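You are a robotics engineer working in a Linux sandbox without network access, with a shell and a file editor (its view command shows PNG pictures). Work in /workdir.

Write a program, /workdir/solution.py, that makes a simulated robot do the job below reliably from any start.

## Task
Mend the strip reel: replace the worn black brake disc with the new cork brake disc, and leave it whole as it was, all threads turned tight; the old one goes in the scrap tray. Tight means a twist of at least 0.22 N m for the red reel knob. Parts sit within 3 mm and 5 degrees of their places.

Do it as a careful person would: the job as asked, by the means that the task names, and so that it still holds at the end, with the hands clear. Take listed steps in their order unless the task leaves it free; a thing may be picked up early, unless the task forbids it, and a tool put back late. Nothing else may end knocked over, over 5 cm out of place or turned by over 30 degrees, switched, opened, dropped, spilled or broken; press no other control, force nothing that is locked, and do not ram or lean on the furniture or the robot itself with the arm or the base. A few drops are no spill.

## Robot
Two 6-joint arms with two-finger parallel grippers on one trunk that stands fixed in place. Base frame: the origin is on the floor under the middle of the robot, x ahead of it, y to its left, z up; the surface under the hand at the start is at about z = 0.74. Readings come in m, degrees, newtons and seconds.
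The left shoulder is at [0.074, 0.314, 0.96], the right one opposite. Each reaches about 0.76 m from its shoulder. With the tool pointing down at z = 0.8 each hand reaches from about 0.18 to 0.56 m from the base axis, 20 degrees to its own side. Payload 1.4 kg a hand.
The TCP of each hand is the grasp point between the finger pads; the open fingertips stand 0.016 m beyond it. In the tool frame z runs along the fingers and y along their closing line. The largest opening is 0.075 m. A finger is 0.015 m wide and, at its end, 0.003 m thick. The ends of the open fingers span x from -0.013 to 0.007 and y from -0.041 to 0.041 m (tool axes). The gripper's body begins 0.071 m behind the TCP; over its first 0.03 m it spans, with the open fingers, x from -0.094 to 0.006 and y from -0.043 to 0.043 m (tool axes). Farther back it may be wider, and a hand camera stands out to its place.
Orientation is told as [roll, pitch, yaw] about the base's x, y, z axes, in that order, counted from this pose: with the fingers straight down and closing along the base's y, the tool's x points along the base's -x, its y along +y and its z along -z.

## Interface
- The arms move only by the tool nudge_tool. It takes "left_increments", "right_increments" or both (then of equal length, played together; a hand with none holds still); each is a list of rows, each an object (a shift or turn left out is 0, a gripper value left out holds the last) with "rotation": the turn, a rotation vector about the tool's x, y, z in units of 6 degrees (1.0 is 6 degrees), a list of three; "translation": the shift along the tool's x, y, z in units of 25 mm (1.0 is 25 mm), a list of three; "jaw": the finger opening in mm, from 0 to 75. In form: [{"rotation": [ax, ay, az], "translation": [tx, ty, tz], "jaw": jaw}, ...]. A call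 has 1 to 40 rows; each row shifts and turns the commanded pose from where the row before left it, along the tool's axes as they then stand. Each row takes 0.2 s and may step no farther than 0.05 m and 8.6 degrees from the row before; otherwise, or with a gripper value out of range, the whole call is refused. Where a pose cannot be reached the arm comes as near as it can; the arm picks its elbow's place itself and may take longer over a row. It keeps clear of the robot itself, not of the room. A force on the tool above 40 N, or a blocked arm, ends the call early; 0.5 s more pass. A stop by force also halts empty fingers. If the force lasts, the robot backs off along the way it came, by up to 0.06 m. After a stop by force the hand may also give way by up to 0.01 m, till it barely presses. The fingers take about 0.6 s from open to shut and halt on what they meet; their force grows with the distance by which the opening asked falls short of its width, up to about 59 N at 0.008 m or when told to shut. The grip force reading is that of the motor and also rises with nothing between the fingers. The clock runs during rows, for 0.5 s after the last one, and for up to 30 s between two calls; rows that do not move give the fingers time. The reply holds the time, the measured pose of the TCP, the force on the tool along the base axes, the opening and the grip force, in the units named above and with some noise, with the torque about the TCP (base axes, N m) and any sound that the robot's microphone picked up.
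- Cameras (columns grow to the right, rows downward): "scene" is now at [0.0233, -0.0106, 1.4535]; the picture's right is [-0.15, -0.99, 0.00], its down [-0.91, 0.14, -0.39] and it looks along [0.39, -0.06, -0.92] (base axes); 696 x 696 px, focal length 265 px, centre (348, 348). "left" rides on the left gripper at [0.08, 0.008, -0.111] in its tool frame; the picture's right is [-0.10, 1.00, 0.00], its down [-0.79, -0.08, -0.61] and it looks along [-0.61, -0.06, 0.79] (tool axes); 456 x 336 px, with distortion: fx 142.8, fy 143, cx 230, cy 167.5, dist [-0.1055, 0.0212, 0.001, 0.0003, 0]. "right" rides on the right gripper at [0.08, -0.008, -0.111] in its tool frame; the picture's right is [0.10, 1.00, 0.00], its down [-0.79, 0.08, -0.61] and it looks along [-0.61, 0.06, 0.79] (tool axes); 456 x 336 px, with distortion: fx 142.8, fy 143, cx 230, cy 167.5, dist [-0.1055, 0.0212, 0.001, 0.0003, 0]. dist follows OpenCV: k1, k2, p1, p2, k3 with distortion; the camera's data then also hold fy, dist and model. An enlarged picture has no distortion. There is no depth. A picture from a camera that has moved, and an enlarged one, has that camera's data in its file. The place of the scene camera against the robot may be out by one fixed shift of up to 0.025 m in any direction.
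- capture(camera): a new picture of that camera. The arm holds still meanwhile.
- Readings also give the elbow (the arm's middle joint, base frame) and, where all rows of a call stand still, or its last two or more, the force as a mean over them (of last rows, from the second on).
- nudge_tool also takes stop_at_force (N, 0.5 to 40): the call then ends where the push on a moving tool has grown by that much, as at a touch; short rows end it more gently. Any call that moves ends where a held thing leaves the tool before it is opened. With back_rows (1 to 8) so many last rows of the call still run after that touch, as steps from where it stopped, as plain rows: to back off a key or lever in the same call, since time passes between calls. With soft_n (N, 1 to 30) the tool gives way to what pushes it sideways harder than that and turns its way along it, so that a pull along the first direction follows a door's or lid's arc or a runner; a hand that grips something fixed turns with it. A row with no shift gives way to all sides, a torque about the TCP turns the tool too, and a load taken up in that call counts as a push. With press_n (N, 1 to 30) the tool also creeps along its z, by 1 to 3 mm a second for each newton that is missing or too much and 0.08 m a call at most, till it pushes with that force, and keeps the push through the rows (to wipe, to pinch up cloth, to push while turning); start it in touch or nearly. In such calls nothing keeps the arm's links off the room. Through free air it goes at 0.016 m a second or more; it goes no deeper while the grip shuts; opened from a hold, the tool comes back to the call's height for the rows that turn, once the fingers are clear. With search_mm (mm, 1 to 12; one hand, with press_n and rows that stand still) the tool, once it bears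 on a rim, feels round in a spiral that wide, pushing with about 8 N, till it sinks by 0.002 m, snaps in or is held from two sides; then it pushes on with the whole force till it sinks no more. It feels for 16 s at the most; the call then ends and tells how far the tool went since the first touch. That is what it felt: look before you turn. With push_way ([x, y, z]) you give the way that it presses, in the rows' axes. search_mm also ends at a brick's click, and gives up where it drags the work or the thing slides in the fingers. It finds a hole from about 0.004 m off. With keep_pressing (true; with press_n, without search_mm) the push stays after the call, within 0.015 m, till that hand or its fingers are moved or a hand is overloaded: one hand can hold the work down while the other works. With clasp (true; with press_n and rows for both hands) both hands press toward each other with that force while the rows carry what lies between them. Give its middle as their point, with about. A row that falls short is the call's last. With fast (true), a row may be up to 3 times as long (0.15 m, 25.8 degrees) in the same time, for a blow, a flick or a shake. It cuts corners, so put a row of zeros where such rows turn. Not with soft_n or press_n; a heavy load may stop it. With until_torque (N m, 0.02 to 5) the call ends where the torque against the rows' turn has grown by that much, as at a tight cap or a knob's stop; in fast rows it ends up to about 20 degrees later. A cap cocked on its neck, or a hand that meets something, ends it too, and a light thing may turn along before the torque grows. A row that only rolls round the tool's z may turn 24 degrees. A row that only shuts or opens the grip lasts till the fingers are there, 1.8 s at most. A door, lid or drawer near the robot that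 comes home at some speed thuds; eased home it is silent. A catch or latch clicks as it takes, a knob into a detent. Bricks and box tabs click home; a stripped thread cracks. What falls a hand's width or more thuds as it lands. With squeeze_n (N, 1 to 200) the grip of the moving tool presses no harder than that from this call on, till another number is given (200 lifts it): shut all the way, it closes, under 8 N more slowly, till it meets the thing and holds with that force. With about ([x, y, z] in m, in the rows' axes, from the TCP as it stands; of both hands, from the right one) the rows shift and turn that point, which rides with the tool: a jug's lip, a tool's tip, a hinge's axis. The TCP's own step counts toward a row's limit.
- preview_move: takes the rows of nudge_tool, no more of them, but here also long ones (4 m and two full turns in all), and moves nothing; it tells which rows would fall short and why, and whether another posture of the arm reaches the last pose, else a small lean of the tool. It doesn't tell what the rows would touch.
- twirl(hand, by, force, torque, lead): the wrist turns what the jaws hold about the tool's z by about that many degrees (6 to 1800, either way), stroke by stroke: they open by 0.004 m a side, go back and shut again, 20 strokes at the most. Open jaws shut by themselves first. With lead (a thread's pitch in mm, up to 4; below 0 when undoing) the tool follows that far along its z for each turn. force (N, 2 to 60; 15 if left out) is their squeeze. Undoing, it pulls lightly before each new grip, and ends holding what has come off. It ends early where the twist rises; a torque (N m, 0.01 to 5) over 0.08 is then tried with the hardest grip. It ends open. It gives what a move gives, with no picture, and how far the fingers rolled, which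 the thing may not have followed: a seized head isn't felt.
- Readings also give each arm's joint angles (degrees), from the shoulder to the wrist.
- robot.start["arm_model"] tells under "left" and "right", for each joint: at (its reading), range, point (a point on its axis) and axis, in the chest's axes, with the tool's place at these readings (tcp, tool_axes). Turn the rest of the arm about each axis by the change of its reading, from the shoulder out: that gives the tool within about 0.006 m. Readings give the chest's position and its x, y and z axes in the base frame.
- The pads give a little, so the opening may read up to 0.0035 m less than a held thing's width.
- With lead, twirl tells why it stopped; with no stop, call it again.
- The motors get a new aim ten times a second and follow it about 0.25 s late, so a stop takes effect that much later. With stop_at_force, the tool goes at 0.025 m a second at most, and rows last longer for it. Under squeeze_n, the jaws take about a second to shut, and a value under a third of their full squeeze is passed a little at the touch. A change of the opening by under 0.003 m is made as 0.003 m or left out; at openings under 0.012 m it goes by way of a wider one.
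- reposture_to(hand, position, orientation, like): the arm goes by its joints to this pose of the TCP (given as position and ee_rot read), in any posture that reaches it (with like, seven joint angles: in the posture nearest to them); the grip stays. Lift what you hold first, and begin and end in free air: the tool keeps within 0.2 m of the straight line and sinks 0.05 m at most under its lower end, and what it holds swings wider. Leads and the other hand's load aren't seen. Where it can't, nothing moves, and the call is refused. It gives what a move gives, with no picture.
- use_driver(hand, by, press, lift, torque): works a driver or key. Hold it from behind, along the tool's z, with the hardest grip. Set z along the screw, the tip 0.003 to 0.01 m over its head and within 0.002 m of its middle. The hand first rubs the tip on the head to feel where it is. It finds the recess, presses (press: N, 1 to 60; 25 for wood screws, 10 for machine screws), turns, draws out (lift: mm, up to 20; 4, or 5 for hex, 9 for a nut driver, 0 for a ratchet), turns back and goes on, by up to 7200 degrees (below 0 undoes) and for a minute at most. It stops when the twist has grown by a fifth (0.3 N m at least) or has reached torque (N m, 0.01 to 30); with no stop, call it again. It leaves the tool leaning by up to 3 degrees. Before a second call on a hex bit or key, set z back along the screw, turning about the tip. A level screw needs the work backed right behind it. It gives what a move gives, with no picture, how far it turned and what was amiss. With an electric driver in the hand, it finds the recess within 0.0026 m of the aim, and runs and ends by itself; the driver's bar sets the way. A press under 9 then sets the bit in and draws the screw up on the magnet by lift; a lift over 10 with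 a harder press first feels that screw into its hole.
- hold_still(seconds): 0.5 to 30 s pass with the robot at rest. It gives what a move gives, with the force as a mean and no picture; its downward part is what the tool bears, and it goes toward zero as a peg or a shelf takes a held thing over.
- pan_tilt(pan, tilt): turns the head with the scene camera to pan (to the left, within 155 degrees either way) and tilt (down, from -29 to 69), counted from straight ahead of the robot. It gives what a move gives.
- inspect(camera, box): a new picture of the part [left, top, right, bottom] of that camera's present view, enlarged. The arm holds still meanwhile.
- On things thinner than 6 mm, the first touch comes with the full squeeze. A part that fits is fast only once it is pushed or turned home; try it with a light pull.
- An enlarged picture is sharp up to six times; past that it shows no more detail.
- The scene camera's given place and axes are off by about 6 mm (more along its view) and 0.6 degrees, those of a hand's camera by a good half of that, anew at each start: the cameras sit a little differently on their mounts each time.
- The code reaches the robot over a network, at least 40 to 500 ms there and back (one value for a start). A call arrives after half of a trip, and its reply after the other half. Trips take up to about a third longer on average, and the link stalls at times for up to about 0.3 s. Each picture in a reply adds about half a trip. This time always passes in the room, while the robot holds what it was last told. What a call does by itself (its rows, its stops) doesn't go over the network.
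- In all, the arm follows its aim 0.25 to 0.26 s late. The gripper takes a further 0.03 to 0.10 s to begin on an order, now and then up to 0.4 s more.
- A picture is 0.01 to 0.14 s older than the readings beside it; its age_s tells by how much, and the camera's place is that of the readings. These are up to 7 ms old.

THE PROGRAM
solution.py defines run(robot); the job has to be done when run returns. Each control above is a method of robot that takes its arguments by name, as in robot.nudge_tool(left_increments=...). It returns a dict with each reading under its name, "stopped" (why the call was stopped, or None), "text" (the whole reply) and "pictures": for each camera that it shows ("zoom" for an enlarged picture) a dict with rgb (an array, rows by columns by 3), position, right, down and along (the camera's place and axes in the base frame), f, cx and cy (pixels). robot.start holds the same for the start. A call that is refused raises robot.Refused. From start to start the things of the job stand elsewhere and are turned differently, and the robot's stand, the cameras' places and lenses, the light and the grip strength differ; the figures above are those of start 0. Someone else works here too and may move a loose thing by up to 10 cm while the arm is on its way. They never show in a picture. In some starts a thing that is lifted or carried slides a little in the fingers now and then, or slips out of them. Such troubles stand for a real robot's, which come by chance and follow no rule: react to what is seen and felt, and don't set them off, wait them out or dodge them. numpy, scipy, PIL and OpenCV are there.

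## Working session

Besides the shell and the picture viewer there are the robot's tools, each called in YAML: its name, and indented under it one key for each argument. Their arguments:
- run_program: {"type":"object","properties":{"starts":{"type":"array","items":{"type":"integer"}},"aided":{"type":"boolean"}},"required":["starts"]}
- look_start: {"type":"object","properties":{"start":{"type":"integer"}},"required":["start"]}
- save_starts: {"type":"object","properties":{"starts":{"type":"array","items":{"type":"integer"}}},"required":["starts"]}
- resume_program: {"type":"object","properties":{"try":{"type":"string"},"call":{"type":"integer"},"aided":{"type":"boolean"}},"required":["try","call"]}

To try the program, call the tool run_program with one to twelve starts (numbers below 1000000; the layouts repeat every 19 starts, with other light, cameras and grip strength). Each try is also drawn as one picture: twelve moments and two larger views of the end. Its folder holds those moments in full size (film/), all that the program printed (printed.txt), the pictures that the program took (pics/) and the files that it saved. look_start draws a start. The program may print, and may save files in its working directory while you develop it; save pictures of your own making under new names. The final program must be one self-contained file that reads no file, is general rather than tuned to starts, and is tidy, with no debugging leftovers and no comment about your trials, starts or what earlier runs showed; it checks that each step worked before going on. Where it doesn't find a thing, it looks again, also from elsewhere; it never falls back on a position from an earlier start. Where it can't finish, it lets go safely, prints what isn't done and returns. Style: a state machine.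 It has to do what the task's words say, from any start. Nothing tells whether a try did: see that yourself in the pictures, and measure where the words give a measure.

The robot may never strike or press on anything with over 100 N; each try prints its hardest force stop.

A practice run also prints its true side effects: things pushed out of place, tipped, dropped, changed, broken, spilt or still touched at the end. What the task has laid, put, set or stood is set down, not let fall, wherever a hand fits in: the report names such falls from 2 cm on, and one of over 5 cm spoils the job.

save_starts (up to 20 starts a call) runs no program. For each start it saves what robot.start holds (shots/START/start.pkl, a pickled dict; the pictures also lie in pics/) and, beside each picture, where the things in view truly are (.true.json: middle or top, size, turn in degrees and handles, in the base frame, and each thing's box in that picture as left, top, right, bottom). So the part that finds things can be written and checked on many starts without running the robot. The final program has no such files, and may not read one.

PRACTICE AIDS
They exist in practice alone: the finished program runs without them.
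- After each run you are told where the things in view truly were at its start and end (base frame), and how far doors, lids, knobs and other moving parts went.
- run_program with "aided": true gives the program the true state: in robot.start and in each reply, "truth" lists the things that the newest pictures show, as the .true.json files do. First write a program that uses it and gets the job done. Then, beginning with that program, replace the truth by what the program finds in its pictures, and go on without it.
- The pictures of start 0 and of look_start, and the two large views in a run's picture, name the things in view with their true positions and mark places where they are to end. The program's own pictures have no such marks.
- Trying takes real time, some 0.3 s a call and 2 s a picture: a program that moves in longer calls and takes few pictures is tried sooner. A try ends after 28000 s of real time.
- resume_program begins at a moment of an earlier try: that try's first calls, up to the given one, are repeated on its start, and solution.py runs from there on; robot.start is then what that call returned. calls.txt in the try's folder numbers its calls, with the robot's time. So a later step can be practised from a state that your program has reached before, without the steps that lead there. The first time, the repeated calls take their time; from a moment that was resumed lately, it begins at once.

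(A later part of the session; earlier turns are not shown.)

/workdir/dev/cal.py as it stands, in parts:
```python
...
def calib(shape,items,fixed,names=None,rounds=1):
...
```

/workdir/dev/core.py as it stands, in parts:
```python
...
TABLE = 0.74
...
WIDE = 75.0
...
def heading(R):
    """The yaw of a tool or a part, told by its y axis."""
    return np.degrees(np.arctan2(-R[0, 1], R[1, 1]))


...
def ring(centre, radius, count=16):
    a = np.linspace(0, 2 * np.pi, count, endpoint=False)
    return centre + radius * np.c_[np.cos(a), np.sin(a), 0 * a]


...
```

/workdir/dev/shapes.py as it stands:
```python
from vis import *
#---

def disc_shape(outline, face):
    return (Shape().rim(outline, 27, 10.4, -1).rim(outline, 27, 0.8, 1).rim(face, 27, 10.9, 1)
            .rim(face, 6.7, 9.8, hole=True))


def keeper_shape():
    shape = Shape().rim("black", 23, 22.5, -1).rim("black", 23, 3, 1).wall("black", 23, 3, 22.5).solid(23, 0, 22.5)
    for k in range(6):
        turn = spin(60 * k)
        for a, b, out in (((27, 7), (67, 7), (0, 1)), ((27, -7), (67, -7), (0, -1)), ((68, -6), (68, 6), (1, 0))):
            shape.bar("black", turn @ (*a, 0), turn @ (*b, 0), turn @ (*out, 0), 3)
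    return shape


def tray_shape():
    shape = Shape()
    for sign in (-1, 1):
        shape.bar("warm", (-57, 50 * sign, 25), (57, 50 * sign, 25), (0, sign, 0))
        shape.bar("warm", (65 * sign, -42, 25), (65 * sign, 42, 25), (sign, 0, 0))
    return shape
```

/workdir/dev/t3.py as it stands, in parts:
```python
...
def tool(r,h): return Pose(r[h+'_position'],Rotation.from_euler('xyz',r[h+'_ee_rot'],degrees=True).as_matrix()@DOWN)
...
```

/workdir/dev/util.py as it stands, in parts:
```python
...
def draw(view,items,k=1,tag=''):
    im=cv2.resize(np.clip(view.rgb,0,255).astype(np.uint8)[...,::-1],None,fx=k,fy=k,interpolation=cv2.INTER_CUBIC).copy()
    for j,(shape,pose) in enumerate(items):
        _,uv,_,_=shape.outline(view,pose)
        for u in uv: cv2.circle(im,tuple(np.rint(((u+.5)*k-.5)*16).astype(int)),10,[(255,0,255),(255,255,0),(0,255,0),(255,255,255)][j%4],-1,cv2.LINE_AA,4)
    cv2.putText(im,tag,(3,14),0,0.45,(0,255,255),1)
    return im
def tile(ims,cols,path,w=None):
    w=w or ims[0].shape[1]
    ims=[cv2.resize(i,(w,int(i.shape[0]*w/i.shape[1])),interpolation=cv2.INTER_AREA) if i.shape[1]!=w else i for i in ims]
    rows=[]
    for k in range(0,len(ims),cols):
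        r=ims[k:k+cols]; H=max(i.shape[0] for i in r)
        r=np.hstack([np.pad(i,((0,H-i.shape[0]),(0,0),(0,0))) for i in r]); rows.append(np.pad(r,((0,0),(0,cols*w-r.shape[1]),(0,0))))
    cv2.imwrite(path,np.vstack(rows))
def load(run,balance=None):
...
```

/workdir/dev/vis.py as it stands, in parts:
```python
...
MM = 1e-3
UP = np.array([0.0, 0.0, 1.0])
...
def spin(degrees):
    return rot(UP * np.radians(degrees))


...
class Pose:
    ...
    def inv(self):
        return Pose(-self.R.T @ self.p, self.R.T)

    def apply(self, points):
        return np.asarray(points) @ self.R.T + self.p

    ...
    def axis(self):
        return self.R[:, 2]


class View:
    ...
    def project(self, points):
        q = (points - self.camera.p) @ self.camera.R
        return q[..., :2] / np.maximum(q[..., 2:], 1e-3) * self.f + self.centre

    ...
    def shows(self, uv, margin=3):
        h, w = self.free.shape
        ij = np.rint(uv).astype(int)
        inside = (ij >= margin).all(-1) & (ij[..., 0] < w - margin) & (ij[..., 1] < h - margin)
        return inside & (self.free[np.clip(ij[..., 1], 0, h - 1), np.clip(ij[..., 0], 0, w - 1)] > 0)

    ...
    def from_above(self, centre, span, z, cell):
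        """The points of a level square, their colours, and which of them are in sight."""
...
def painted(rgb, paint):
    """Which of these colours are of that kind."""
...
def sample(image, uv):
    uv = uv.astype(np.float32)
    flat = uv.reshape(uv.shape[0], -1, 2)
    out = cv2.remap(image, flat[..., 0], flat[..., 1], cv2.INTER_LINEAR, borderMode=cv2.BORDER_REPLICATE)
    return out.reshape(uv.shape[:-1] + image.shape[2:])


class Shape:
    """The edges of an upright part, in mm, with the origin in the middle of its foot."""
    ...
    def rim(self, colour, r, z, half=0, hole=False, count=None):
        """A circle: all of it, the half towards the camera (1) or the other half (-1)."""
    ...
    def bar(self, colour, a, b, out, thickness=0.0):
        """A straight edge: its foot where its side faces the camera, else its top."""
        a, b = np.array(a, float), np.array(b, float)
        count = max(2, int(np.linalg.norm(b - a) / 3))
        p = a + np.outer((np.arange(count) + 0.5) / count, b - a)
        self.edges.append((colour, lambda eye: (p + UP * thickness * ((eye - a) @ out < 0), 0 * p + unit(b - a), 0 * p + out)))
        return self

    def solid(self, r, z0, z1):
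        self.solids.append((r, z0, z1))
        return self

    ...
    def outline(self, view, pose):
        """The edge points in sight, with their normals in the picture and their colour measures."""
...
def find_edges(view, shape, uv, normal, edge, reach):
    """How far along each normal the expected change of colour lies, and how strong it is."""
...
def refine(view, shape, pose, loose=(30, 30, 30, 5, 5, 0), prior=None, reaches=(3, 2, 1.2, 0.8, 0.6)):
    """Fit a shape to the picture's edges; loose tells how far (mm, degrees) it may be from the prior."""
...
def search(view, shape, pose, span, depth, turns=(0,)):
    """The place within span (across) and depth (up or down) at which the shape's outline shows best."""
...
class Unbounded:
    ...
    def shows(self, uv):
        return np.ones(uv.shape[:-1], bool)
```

View /workdir/v/a.png

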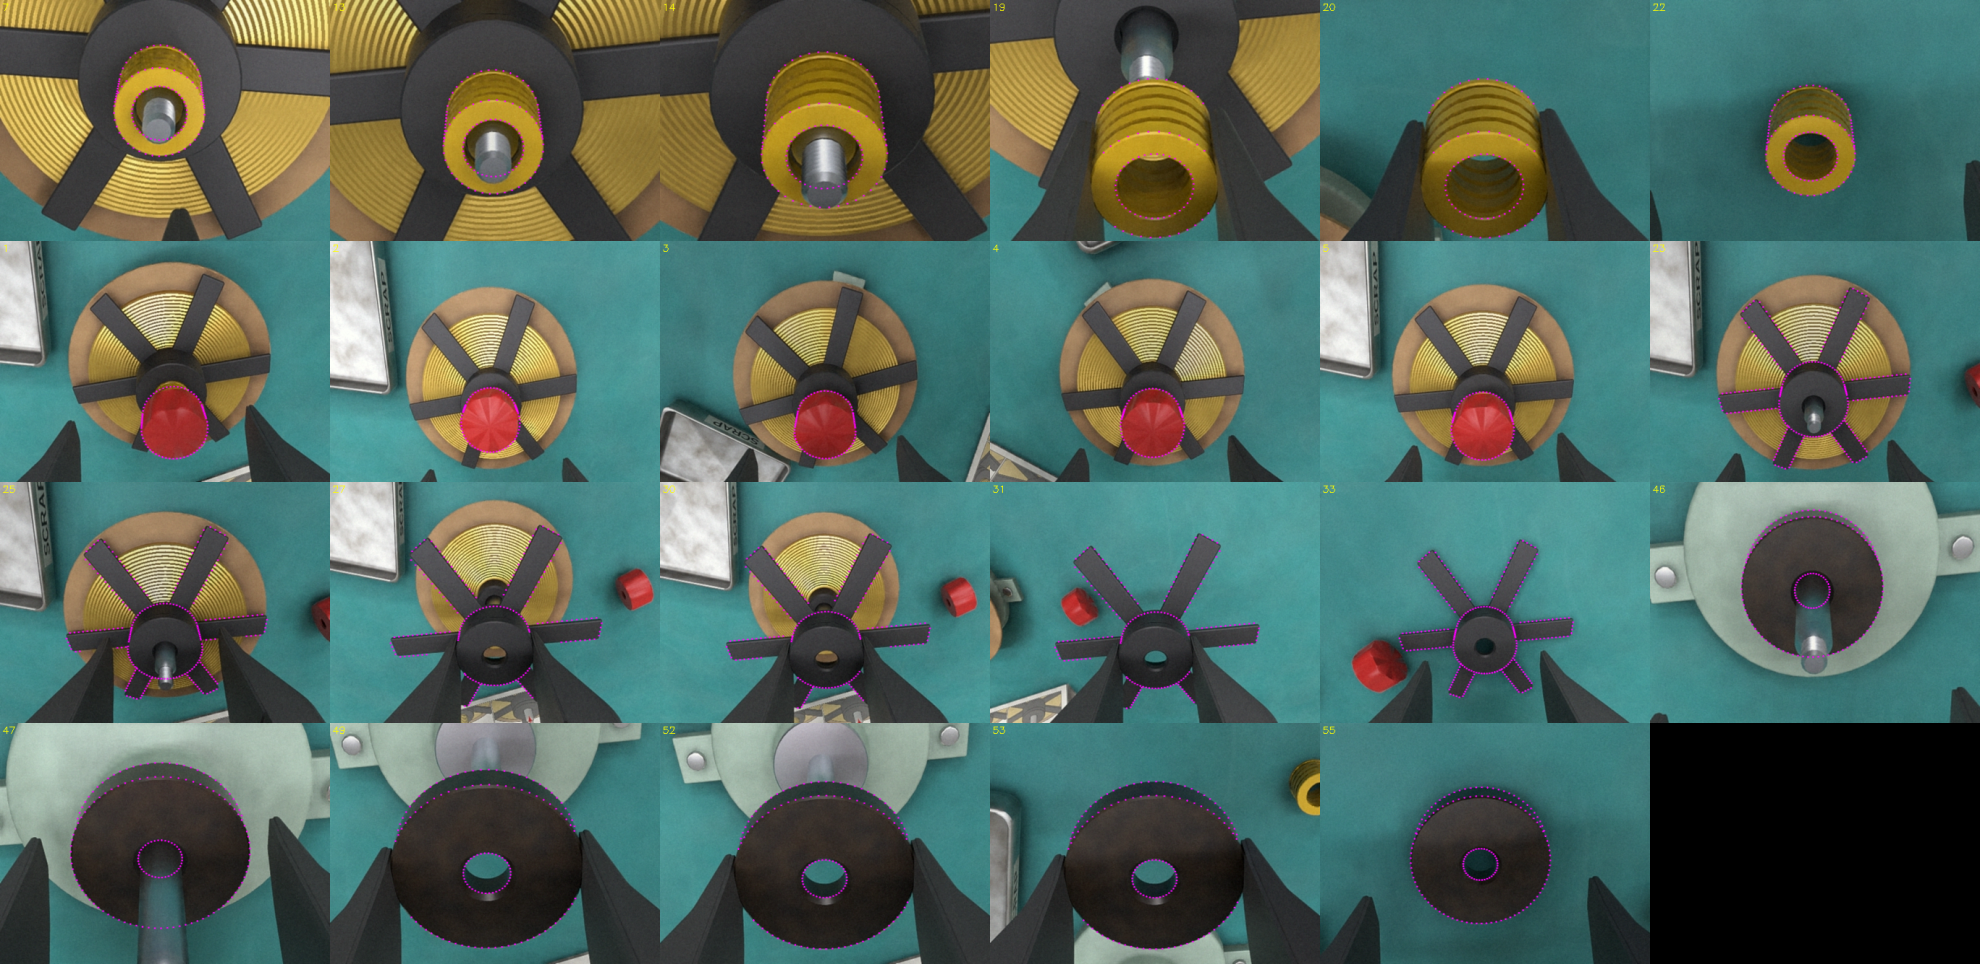

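```bash
cd /workdir/dev; cat > t16.py <<'EOF'
from util import *
from core import *
from shapes import *
from cal import calib
from scipy.optimize import least_squares
log,V=load('006_start18'); k=np.array([.427,.23])
def st(z): return Pose([*k,z])
def held(v,d): return Pose(v.tool.p-UP*d)
def ks(w,t,L,h,r=23):
    shape = Shape().rim("black", r, h, -1).rim("black", r, t, 1).solid(23, 0, 22.5)
    for k in range(6):
        turn = spin(60 * k)
        for a, b, out in (((27, w), (66, w), (0, 1)), ((27, -w), (66, -w), (0, -1)), ((L, -5), (L, 5), (1, 0))):
            shape.bar("black", turn @ (*a, 0), turn @ (*b, 0), turn @ (*out, 0), t)
    return shape
items=[(23,st(.795)),(25,st(.795)),(27,held(V[27],.023)),(30,held(V[30],.023)),(31,held(V[31],.023)),(33,Pose([.44,.45,.74]))]
P=[refine(V[i],keeper_shape(),search(V[i],keeper_shape(),p,0.008,0.004,[30]),(30,30,30,5,5,5))[0] for i,p in items]
def cost(x):
    S=ks(*x); tot=[]
    for (i,_),p in zip(items,P):
        p,q=refine(V[i],S,p,(30,30,30,5,5,5),reaches=(1.2,.8))
        pts,uv,n,e=S.outline(V[i],p); off,s=find_edges(V[i],S,uv,n,e,3); tot.append(np.where(s>0.1,np.minimum(off**2,1.5),1.5).mean())
    return np.mean(tot)
x=np.array([7,3,68,22.8,23.1]); c=cost(x)
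for stp in(.5,.25,.12):
    for rep in range(3):
        for j in range(5):
            for sg in(-1,1):
                y=x.copy(); y[j]+=sg*stp; d=cost(y)
                if d<c: x,c=y,d
    print(x,c)
S=ks(*x); ims=[]
for (i,p0),p in zip(items,P):
    p,q=refine(V[i],S,p,(30,30,30,5,5,5)); print(i,(p.p-p0.p)/MM,np.degrees(p.axis[:2]),q)
    if i in(31,33): ims.append(draw(V[i],[(S,p)],2))
def go(name,S,items,fixed,turns=(0,)):
    print(name)
    its=[(V[i],search(V[i],S,p,0.008,0.004,turns)) for i,p in items]
    ps=calib(S,its,fixed)
    for (i,p0),(p,q) in zip(items,ps):
        print(' ',i,(p.p-p0.p)/MM,np.degrees(p.axis[:2]),'yaw %.1f'%heading(p.R),'q %.2f'%q)
        if i in(42,39): ims.append(draw(V[i],[(S,p)],2,str(i)))
S=Shape().rim('warm',70,2.3,-1).rim('warm',70,0,1).rim('dark',15,24.5,-1).solid(15,0,24.5)
go('reel',S,[(34,st(.787)),(36,st(.787)),(38,held(V[38],.026)),(41,held(V[41],.026)),(42,held(V[42],.026)),(44,Pose([.29,.47,.74]))],{0:(.01,.01)})
S=Shape().rim('warm',55,9,-1).rim('light',55,9,1).solid(22,9,36)
go('base',S,[(i,st(.74)) for i in(39,45,48,50,56,58,60)],{0:(.01,.01)})
tile(ims,2,'../v/a.png')
EOF
python3 t16.py
```

```text
[ 6.5  3.5 67.  22.8 22.6] 0.1909679582596258
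[ 6.5   3.25 66.75 22.3  22.6 ] 0.16858001642344014
[ 6.5   3.25 66.63 22.3  22.6 ] 0.16733785425745284
23 [-1.87 -0.55  3.62] [0.5  0.01] 0.8932038834951457
25 [-2.48  0.01  1.31] [ 0.37 -0.02] 0.9293478260869565
27 [-0.01  0.12 -0.19] [ 0.21 -0.08] 0.9727891156462585
30 [-0.15  0.09 -0.  ] [ 0.39 -0.1 ] 0.9659863945578231
31 [-0.16  0.14  0.18] [ 0.14 -0.18] 0.9864864864864865
33 [-1.95  0.45  4.12] [ 0.64 -0.26] 0.9310344827586207
reel
0 warm n 628 dr 0.00(0.01) dz 0.00(0.01) mad 0.09
1 warm n 150 dr -0.04(0.06) dz 0.61(0.83) mad 0.09
2 dark n 113 dr -0.07(0.12) dz -1.33(0.26) mad 0.13
  34 [-0.18  0.24  0.01] [-0.14  0.02] yaw -0.0 q 0.98
  36 [-0.8   0.33 -0.5 ] [ 0.23 -0.07] yaw -0.0 q 0.89
  38 [-0.63  0.02  0.62] [-0.29  0.05] yaw -0.0 q 0.86
  41 [-0.76  0.02  0.61] [0.12 0.  ] yaw 0.0 q 0.88
  42 [-0.67 -0.03  0.55] [-0.29  0.05] yaw -0.0 q 0.88
  44 [2.52 1.11 2.06] [-0.45 -0.55] yaw 0.0 q 1.00
base
0 warm n 698 dr -0.00(0.01) dz -0.00(0.01) mad 0.06
1 light n 166 dr 0.17(0.13) dz 0.89(0.87) mad 0.25
  39 [1.4  0.14 0.25] [-1.62 -0.6 ] yaw 0.0 q 0.47
  45 [-0.14  0.37 -0.25] [-0.11  0.11] yaw -0.0 q 0.87
  48 [-0.55 -0.48  0.09] [0.25 0.2 ] yaw 0.0 q 0.62
  50 [ 1.72  0.04 -0.46] [-0.06  0.01] yaw -0.0 q 0.86
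  56 [ 0.07  1.13 -0.4 ] [0.12 0.14] yaw 0.0 q 0.87
  58 [ 0.29  0.92 -1.31] [-0.31 -0.06] yaw 0.0 q 0.87
  60 [-0.19 -0.95 -0.33] [0.03 0.14] yaw 0.0 q 0.82
```

View /workdir/v/a.png

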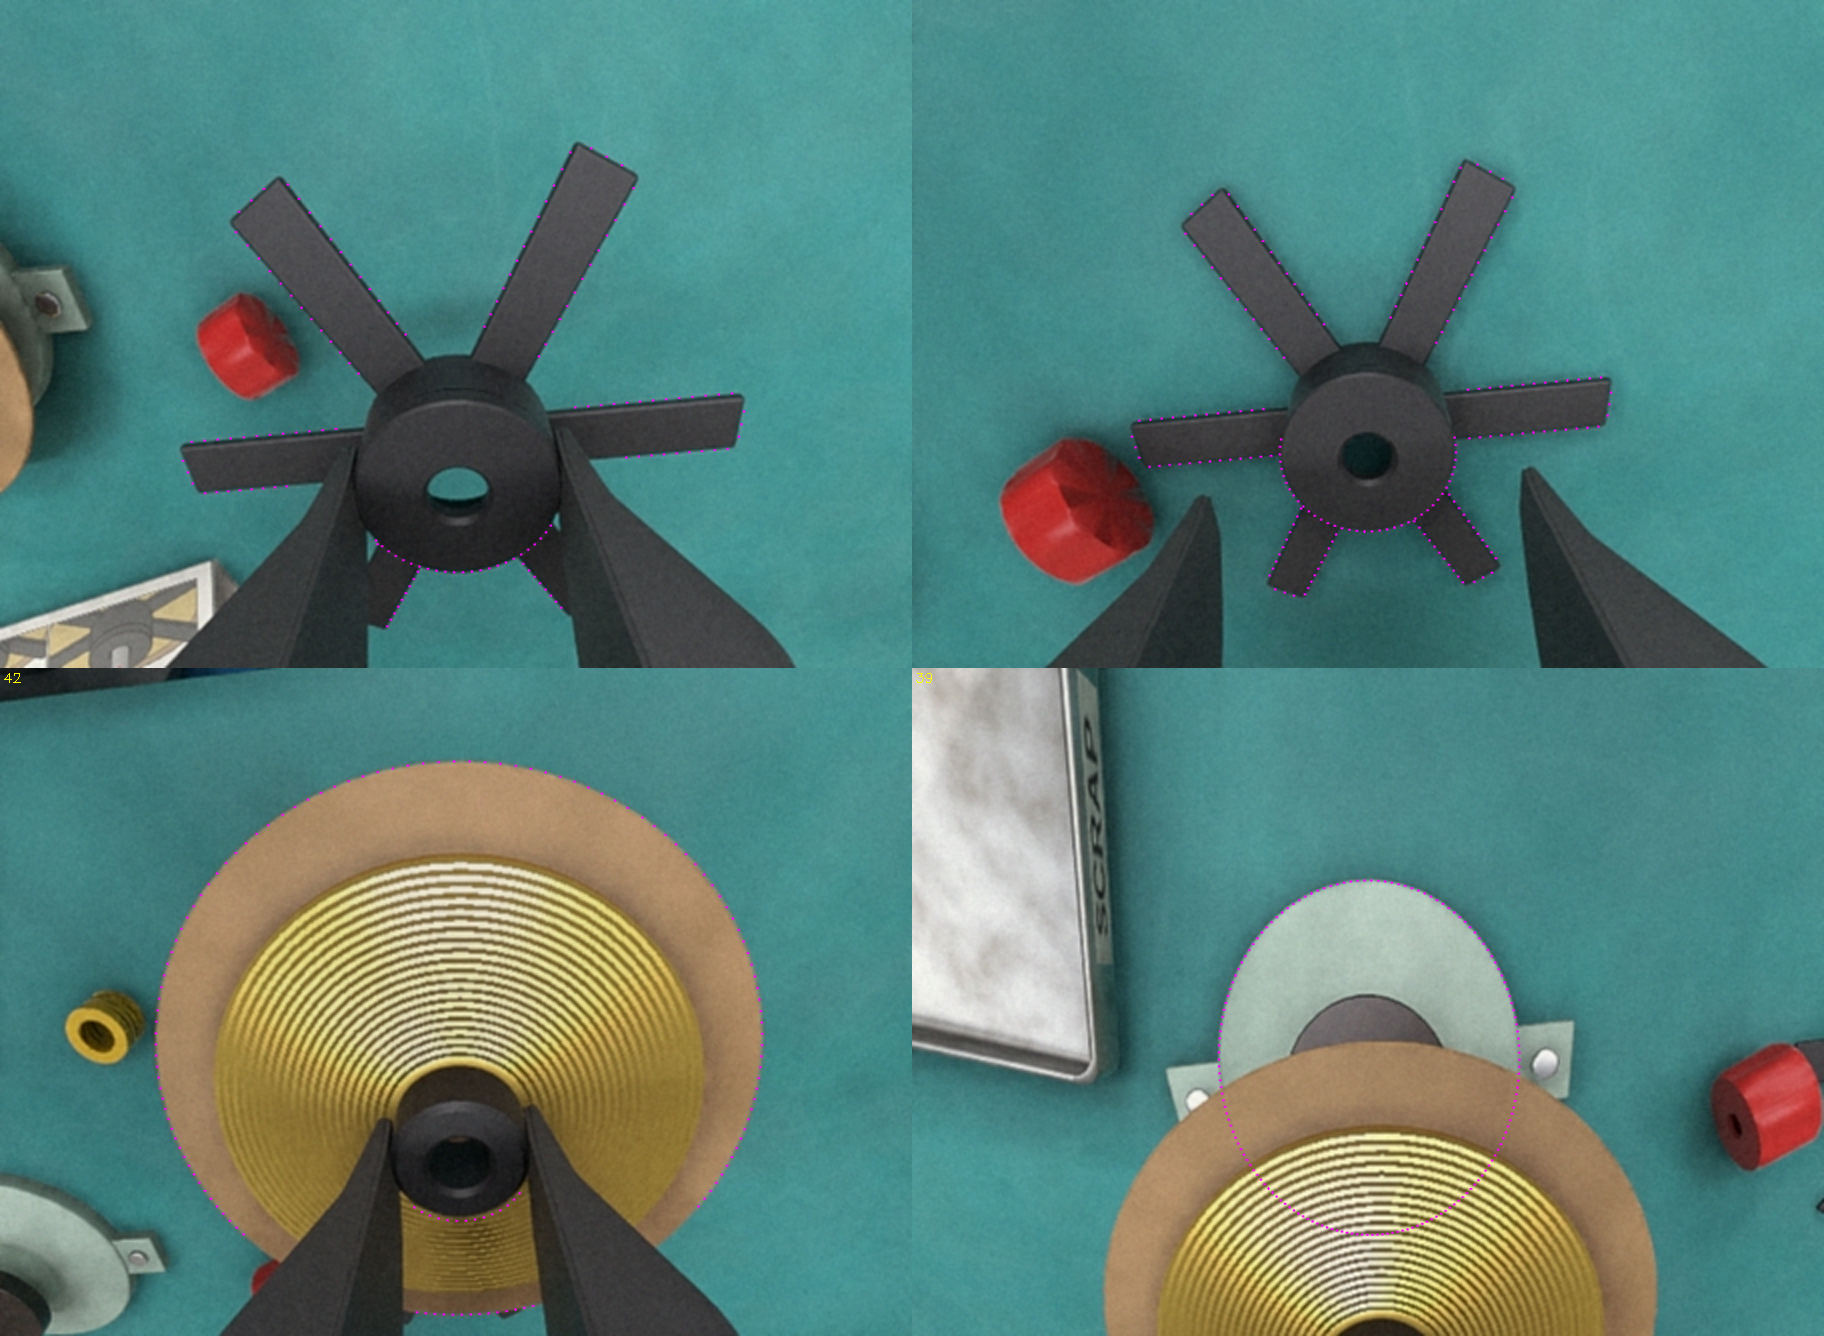

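```bash
cd /workdir/dev; cat > shapes.py <<'EOF'
from vis import *
#---

def disc_shape(outline, face):
    return (Shape().rim(outline, 27, 10.4, -1).rim(outline, 27, 0.8, 1).rim(face, 27, 10.7, 1)
            .rim(face, 6.75, 9.8, hole=True))


def keeper_shape():
    shape = Shape().rim("black", 23, 22.8, -1).rim("black", 23, 3.2, 1).solid(23, 0, 22.8)
    for k in range(6):
        turn = spin(60 * k)
        for a, b, out in (((27, 6.6), (67, 6.6), (0, 1)), ((27, -6.6), (67, -6.6), (0, -1)), ((68, -5), (68, 5), (1, 0))):
            shape.bar("black", turn @ (*a, 0), turn @ (*b, 0), turn @ (*out, 0), 3.2)
    return shape


def tray_shape():
    shape = Shape()
    for sign in (-1, 1):
        shape.bar("warm", (-57, 50 * sign, 25), (57, 50 * sign, 25), (0, sign, 0))
        shape.bar("warm", (65 * sign, -42, 25), (65 * sign, 42, 25), (sign, 0, 0))
    return shape


def flange_shape():
    return Shape().rim("warm", 70, 2.3, -1).rim("warm", 70, 0.4, 1)


def base_shape():
    return Shape().rim("warm", 55, 9, -1).rim("light", 55, 9.5, 1).solid(27, 9, 47)


class Thing:
    """A thing of the job: its looks and measures (given in mm), and where it is now.

    radius bounds it, core is the radius of its solid middle, by which it is gripped, seat is the height of its
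    foot over the bench when it is on the spindle, and the fingertips stay clear of its foot by clear.
    """

    def __init__(self, name, shape, paint, radius, core, height, seat=0, clear=2, symmetry=0, shows_tilt=True):
        self.name, self.shape, self.paint, self.symmetry, self.shows_tilt = name, shape, paint, symmetry, shows_tilt
        self.radius, self.core, self.height, self.clear = np.array([radius, core, height, clear]) * MM
        self.seat = TABLE + seat * MM
        self.blob = self.radius if paint == "brass" else self.core
        self.opening = min(WIDE, 2 * core + 18)
        self.pose = self.place = self.grasp = None

    def hull(self, pose, margin=0.0):
        return pose.apply(np.r_[ring(0 * UP, self.radius + margin), ring(UP * self.height, self.blob + margin)])

    def distance(self, points):
        """How far these points lie outside its footprint."""
        local = self.pose.inv().apply(points)[..., :2]
        if self.symmetry == 180:
            return np.linalg.norm(np.maximum(abs(local) - [0.065, 0.05], 0), axis=-1)
        return np.linalg.norm((points - self.pose.p)[..., :2], axis=-1) - self.radius

    def fit(self, view, guess, span, depth=0.004, tilt=3.0):
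        """Its pose in this picture, if it is within span of the guess."""
        turns = np.arange(0, self.symmetry, 5) if self.symmetry and span > 0.008 else (0,)
        pose = search(view, self.shape, guess, span, depth, turns)
        loose = (20, 20, depth / MM, *[tilt if self.shows_tilt else 0] * 2, 5 if self.symmetry else 0)
        pose, share = refine(view, self.shape, pose, loose, Pose(guess.p, pose.R))
        return pose if share > 0.5 and self.looks_right(view, pose) else None

    def looks_right(self, view, pose):
        uv = view.project(pose.apply(ring(UP * self.height * self.blob ** 0 * (self.blob == self.core), 0.8 * self.blob, 40)))
        shown = view.shows(uv)
        return shown.sum() >= 8 and painted(sample(view.rgb, uv[:, None])[shown, 0], self.paint).mean() > 0.4

    def blobs(self, view, centre, span, z):
        """The places in this picture that have its colour and size, best first."""
        cell = max(self.blob / 7, 0.002)
        grid, rgb, shown = view.from_above(centre, span, z + self.height / 2, cell)
        steps = np.arange(-int((self.radius + 0.018) / cell), int((self.radius + 0.018) / cell) + 1) * cell
        far = np.hypot(*np.meshgrid(steps, steps))
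        coloured = painted(rgb, self.paint) & shown

        def share(kernel):
            kernel = kernel / kernel.sum()
            found, total = (cv2.filter2D(m.astype(float), -1, kernel, borderType=cv2.BORDER_CONSTANT) for m in (coloured, shown))
            return found / np.maximum(total, 0.7)

        score = share(far < self.blob) - share((far > self.radius + 0.006) & (far < self.radius + 0.018))
        for _ in range(6):
            best = np.unravel_index(score.argmax(), score.shape)
            if score[best] < 0.25:
                return
            yield np.r_[grid[best][:2], z]
            score[np.linalg.norm(grid - grid[best], axis=2) < self.radius + 0.01] = 0
EOF
cat > t17.py <<'EOF'
from util import *
from core import *
import shapes, core
shapes.TABLE=TABLE; shapes.WIDE=WIDE; shapes.ring=ring
from shapes import *
import os,time
def tr(log,name):
    t=[t for c,a,r in log for t in r.get('truth',[]) if t['name']==name][0]; return np.array(t.get('centre',t.get('top'))),t['yaw']
cork=Thing('new cork brake disc',disc_shape('warm','light'),'tan',27,27,11,36)
tray=Thing('scrap tray',tray_shape(),'grey',82,47,25,symmetry=180)
reel=Thing('brass coil reel',flange_shape().solid(19,51,71).solid(23,8,31),'brass',70,15,25,47,10)
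for run in sorted(os.listdir('../runs')):
    if not run.startswith(('008','009')): continue
    log,V=load(run); v=V[0]; line=run; t0=time.time()
    for th,z in((reel,.787),(cork,.74),(tray,.74)):
        c,yaw=tr(log,th.name); line+=' | '
        for b in th.blobs(v,np.array([.4,0]),.6,z):
            p=search(v,th.shape,Pose(b),.015,.02,np.arange(0,180,5) if th.symmetry else(0,)); p,q=refine(v,th.shape,p,(20,20,20,.5,.5,5 if th.symmetry else 0),Pose(b,p.R))
            d=np.linalg.norm((p.p-c)[:2]); ok=th.looks_right(v,p)
            line+=('[%s %.2f%s]'%(((p.p-[*c[:2],z])/MM).round(0),q,'' if ok else '!') if d<.05 else ' %.2f%s'%(q,'' if ok else '!'))
    print(line,'%.1fs'%(time.time()-t0))
EOF
python3 t17.py
```

```text
008_start19 | [[  0. -14.  -9.] 0.84] 0.24 0.49 0.15! 0.40! | [[  2. -14. -12.] 0.85] 0.55 0.23 0.29 0.24 0.42 | [[  8. -16. -28.] 0.92] 0.33 0.29 0.35 0.21 0.21 4.8s
008_start20 | [[-4. 12. -8.] 0.93] 0.28! 0.34 0.20! 0.24! | [[-5. 13. -9.] 0.81] 0.42 0.24 0.27 0.28 0.48 | [[-6. 12. -3.] 0.54] 0.30 0.40 0.21 0.21 0.29 4.9s
008_start21 | [[ 8. -8. -7.] 0.89] 0.23 0.29! 0.27! 0.15! | [[  7. -10. -13.] 0.86] 0.40 0.31 0.25 0.24 0.42 | [[ 11.  -9. -26.] 0.98] 0.43 0.55 0.52 0.42 0.32 6.5s
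008_start22 | [[  2. -12.  -5.] 0.99] 0.26 0.32! 0.13! | [[  2. -12. -10.] 0.92] 0.43 0.21 0.24 0.25 0.36 | [[  1. -17. -17.] 0.72] 0.48 0.48 0.30 0.36 0.50 7.6s
008_start23 | [[ -6.  -3. -12.] 0.96] 0.34 0.30! 0.14! 0.27! | [[ -5.  -4. -14.] 0.81] 0.38 0.34 0.40 0.38 0.19 | [[  4.  -6. -40.] 0.98] 0.48 0.56 0.21 0.21 0.33 5.6s
008_start24 | [[-14.  -2. -10.] 0.94] 0.23 0.39 0.23! | [[-12.  -4. -18.] 0.96] 0.46 0.22 0.35 0.21 0.44 | [[-11.  -9. -25.] 0.89] 0.58 0.19 0.30 0.53 0.50 5.5s
008_start25 | [[-10.  10. -10.] 0.96] 0.25! 0.44 0.30! 0.16! 0.34! | [[-9. 10. -8.] 0.84] 0.45 0.19 0.36 0.25 0.27 | [[ -5.   8. -29.] 0.84] 0.36 0.44 0.49 0.21 0.27 5.6s
008_start26 | [[12.  2.  1.] 0.94] 0.23 0.32! 0.23! 0.14! 0.17! | [[15.  1. -1.] 0.87] 0.38 0.31 0.18 0.19 0.21 | [[ 23.  -2. -20.] 0.93] 0.50 0.45 0.21 0.36 0.21 4.2s
008_start27 | [[16.  1. -3.] 0.91] 0.31 0.32 0.23! 0.17! 0.31! | [[16.  1. -6.] 0.84] 0.37 0.29 0.26 0.27 0.27 | [[ 21.  -0. -25.] 1.00] 0.43 0.54 0.52 0.35 0.41 6.6s
008_start28 | [[18. 13. -8.] 0.98] 0.23! 0.39 0.23! 0.30! 0.25! | [[ 18.  15. -11.] 0.84] 0.43 0.28 0.25 0.24 0.24 | [[ 26.  13. -32.] 1.00] 0.37 0.40 0.55 0.39 0.50 7.8s
009_start29 | [[ 18. -12. -20.] 0.96] 0.31 0.29! 0.28! 0.43! 0.17! |  0.46[[ 17. -13. -12.] 0.82] 0.21 0.28 0.45 0.47 | [[ 32. -14. -45.] 1.00] 0.27 0.29 0.29 0.48 0.56 5.3s
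009_start30 | [[ -2.   3. -10.] 0.89] 0.32 0.22! 0.26! 0.23! 0.41! | [[ -3.   3. -10.] 0.83] 0.39 0.21 0.29 0.41 0.35 | [[  3.  -0. -27.] 1.00] 0.42 0.29 0.53 0.25 0.40 5.3s
009_start31 | [[ 16. -11.  -3.] 0.94] 0.29! 0.39 0.28! 0.15! | [[ 17. -12.  -5.] 0.82] 0.42 0.29 0.32 0.25 0.33 | [[ 23.  -9. -31.] 0.98] 0.36 0.53 0.35 0.39 0.21 5.4s
009_start32 | [[  8. -11. -20.] 0.98] 0.26 0.35! 0.23! | [[  9. -12. -27.] 0.89] 0.42 0.33 0.23 0.29 0.47 | [[ 14. -14. -36.] 0.84] 0.37 0.53 0.21 0.21 0.42 5.8s
009_start33 | [[ -4.   1. -18.] 0.95] 0.27 0.31! 0.18! 0.18! | [[ -7.  -1. -12.] 0.84] 0.44 0.28 0.24 0.43 0.24 | [[  5.  -7. -39.] 0.93] 0.29 0.12 0.55 0.52 0.35 4.7s
009_start34 | [[ -6. -10. -18.] 0.98] 0.27 0.50 0.14! 0.30! |  0.50[[ -7.  -9. -17.] 0.82] 0.24 0.21 0.36 0.36 | [[-23.  -6.   3.] 0.64] 0.50 0.39 0.21 0.49 0.29 5.1s
009_start35 | [[ 4. 10. -7.] 0.97] 0.27! 0.47! 0.30! 0.17! 0.43! | [[  6.  10. -10.] 0.86] 0.39 0.21 0.38 0.22 0.45 | [[ 15.  10. -29.] 0.99] 0.21 0.29 0.25 0.57 0.54 5.2s
009_start36 | [[14.  6. -3.] 0.99] 0.28 0.36 0.14! |  0.43[[16.  6. -7.] 0.66] 0.27 0.29 0.22 0.38 | [[ 22.   5. -24.] 1.00] 0.38 0.56 0.18 0.38 0.33 6.3s
009_start37 | [[  5. -11.  -6.] 0.95] 0.25 0.50! 0.10! 0.19! | [[  5. -10.  -9.] 0.85] 0.39 0.29 0.22 0.20 0.20 | [[ 11.  -8. -30.] 1.00] 0.50 0.43 0.41 0.42 0.29 4.1s
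```

```bash
cd /workdir/dev; cat > t18.py <<'EOF'
from util import *
from core import *
import shapes, core
shapes.TABLE=TABLE; shapes.WIDE=WIDE; shapes.ring=ring
from shapes import *
import os,time
def tr(log,name):
    t=[t for c,a,r in log for t in r.get('truth',[]) if t['name']==name][0]; return np.array(t.get('centre',t.get('top'))),t['yaw']
ims=[]
S=tray_shape()
for run in ['008_start20','008_start22','009_start34','009_start30','009_start29','009_start35']:
    log,V=load(run); c,yaw=tr(log,'scrap tray'); c[2]=.74
    v=V[0]; p=search(v,S,Pose(c,spin(yaw)),.03,.02); p,q=refine(v,S,p,(20,20,20,.5,.5,5)); uv=v.project(c).astype(int)
    im=draw(v,[(S,p)],4); ims.append(im[uv[1]*4-220:uv[1]*4+220,uv[0]*4-300:uv[0]*4+300]); print(run,(p.p-c)/MM,q)
    hv=[v for v in V if v.name!='scene']
    if len(hv)>4:
        v=hv[-1]; p=search(v,S,Pose(c,spin(yaw)),.03,.012,(-5,0,5)); p,q=refine(v,S,p,(20,20,20,5,5,5)); ims.append(draw(v,[(S,p)],2)); print('  hand',(p.p-c)/MM,np.degrees(p.axis[:2]),q)
tile(ims,3,'../v/a.png',600)
EOF
python3 t18.py
```

```text
008_start20 [-6.46 12.39 -2.93] 0.5378787878787878
008_start22 [  4.05 -15.16 -17.92] 0.7575757575757576
  hand [ 4.48  2.7  -8.57] [-1.02  0.45] 0.9846153846153847
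009_start34 [  1.64 -11.62 -40.84] 0.8712121212121212
  hand [-1.31 -2.61  0.23] [-2.72  4.81] 0.6201550387596899
009_start30 [  2.99  -0.36 -26.64] 1.0
  hand [-7.5  -1.17  4.31] [ 0.3  -0.17] 0.7741935483870968
009_start29 [ 32.17 -13.86 -45.64] 1.0
  hand [-1.67  0.62 -1.7 ] [0.09 0.51] 0.8211382113821138
009_start35 [ 14.35  10.13 -28.2 ] 0.9924242424242424
  hand [8.17 9.68 6.22] [-2.86 -0.98] 0.9560439560439561
```

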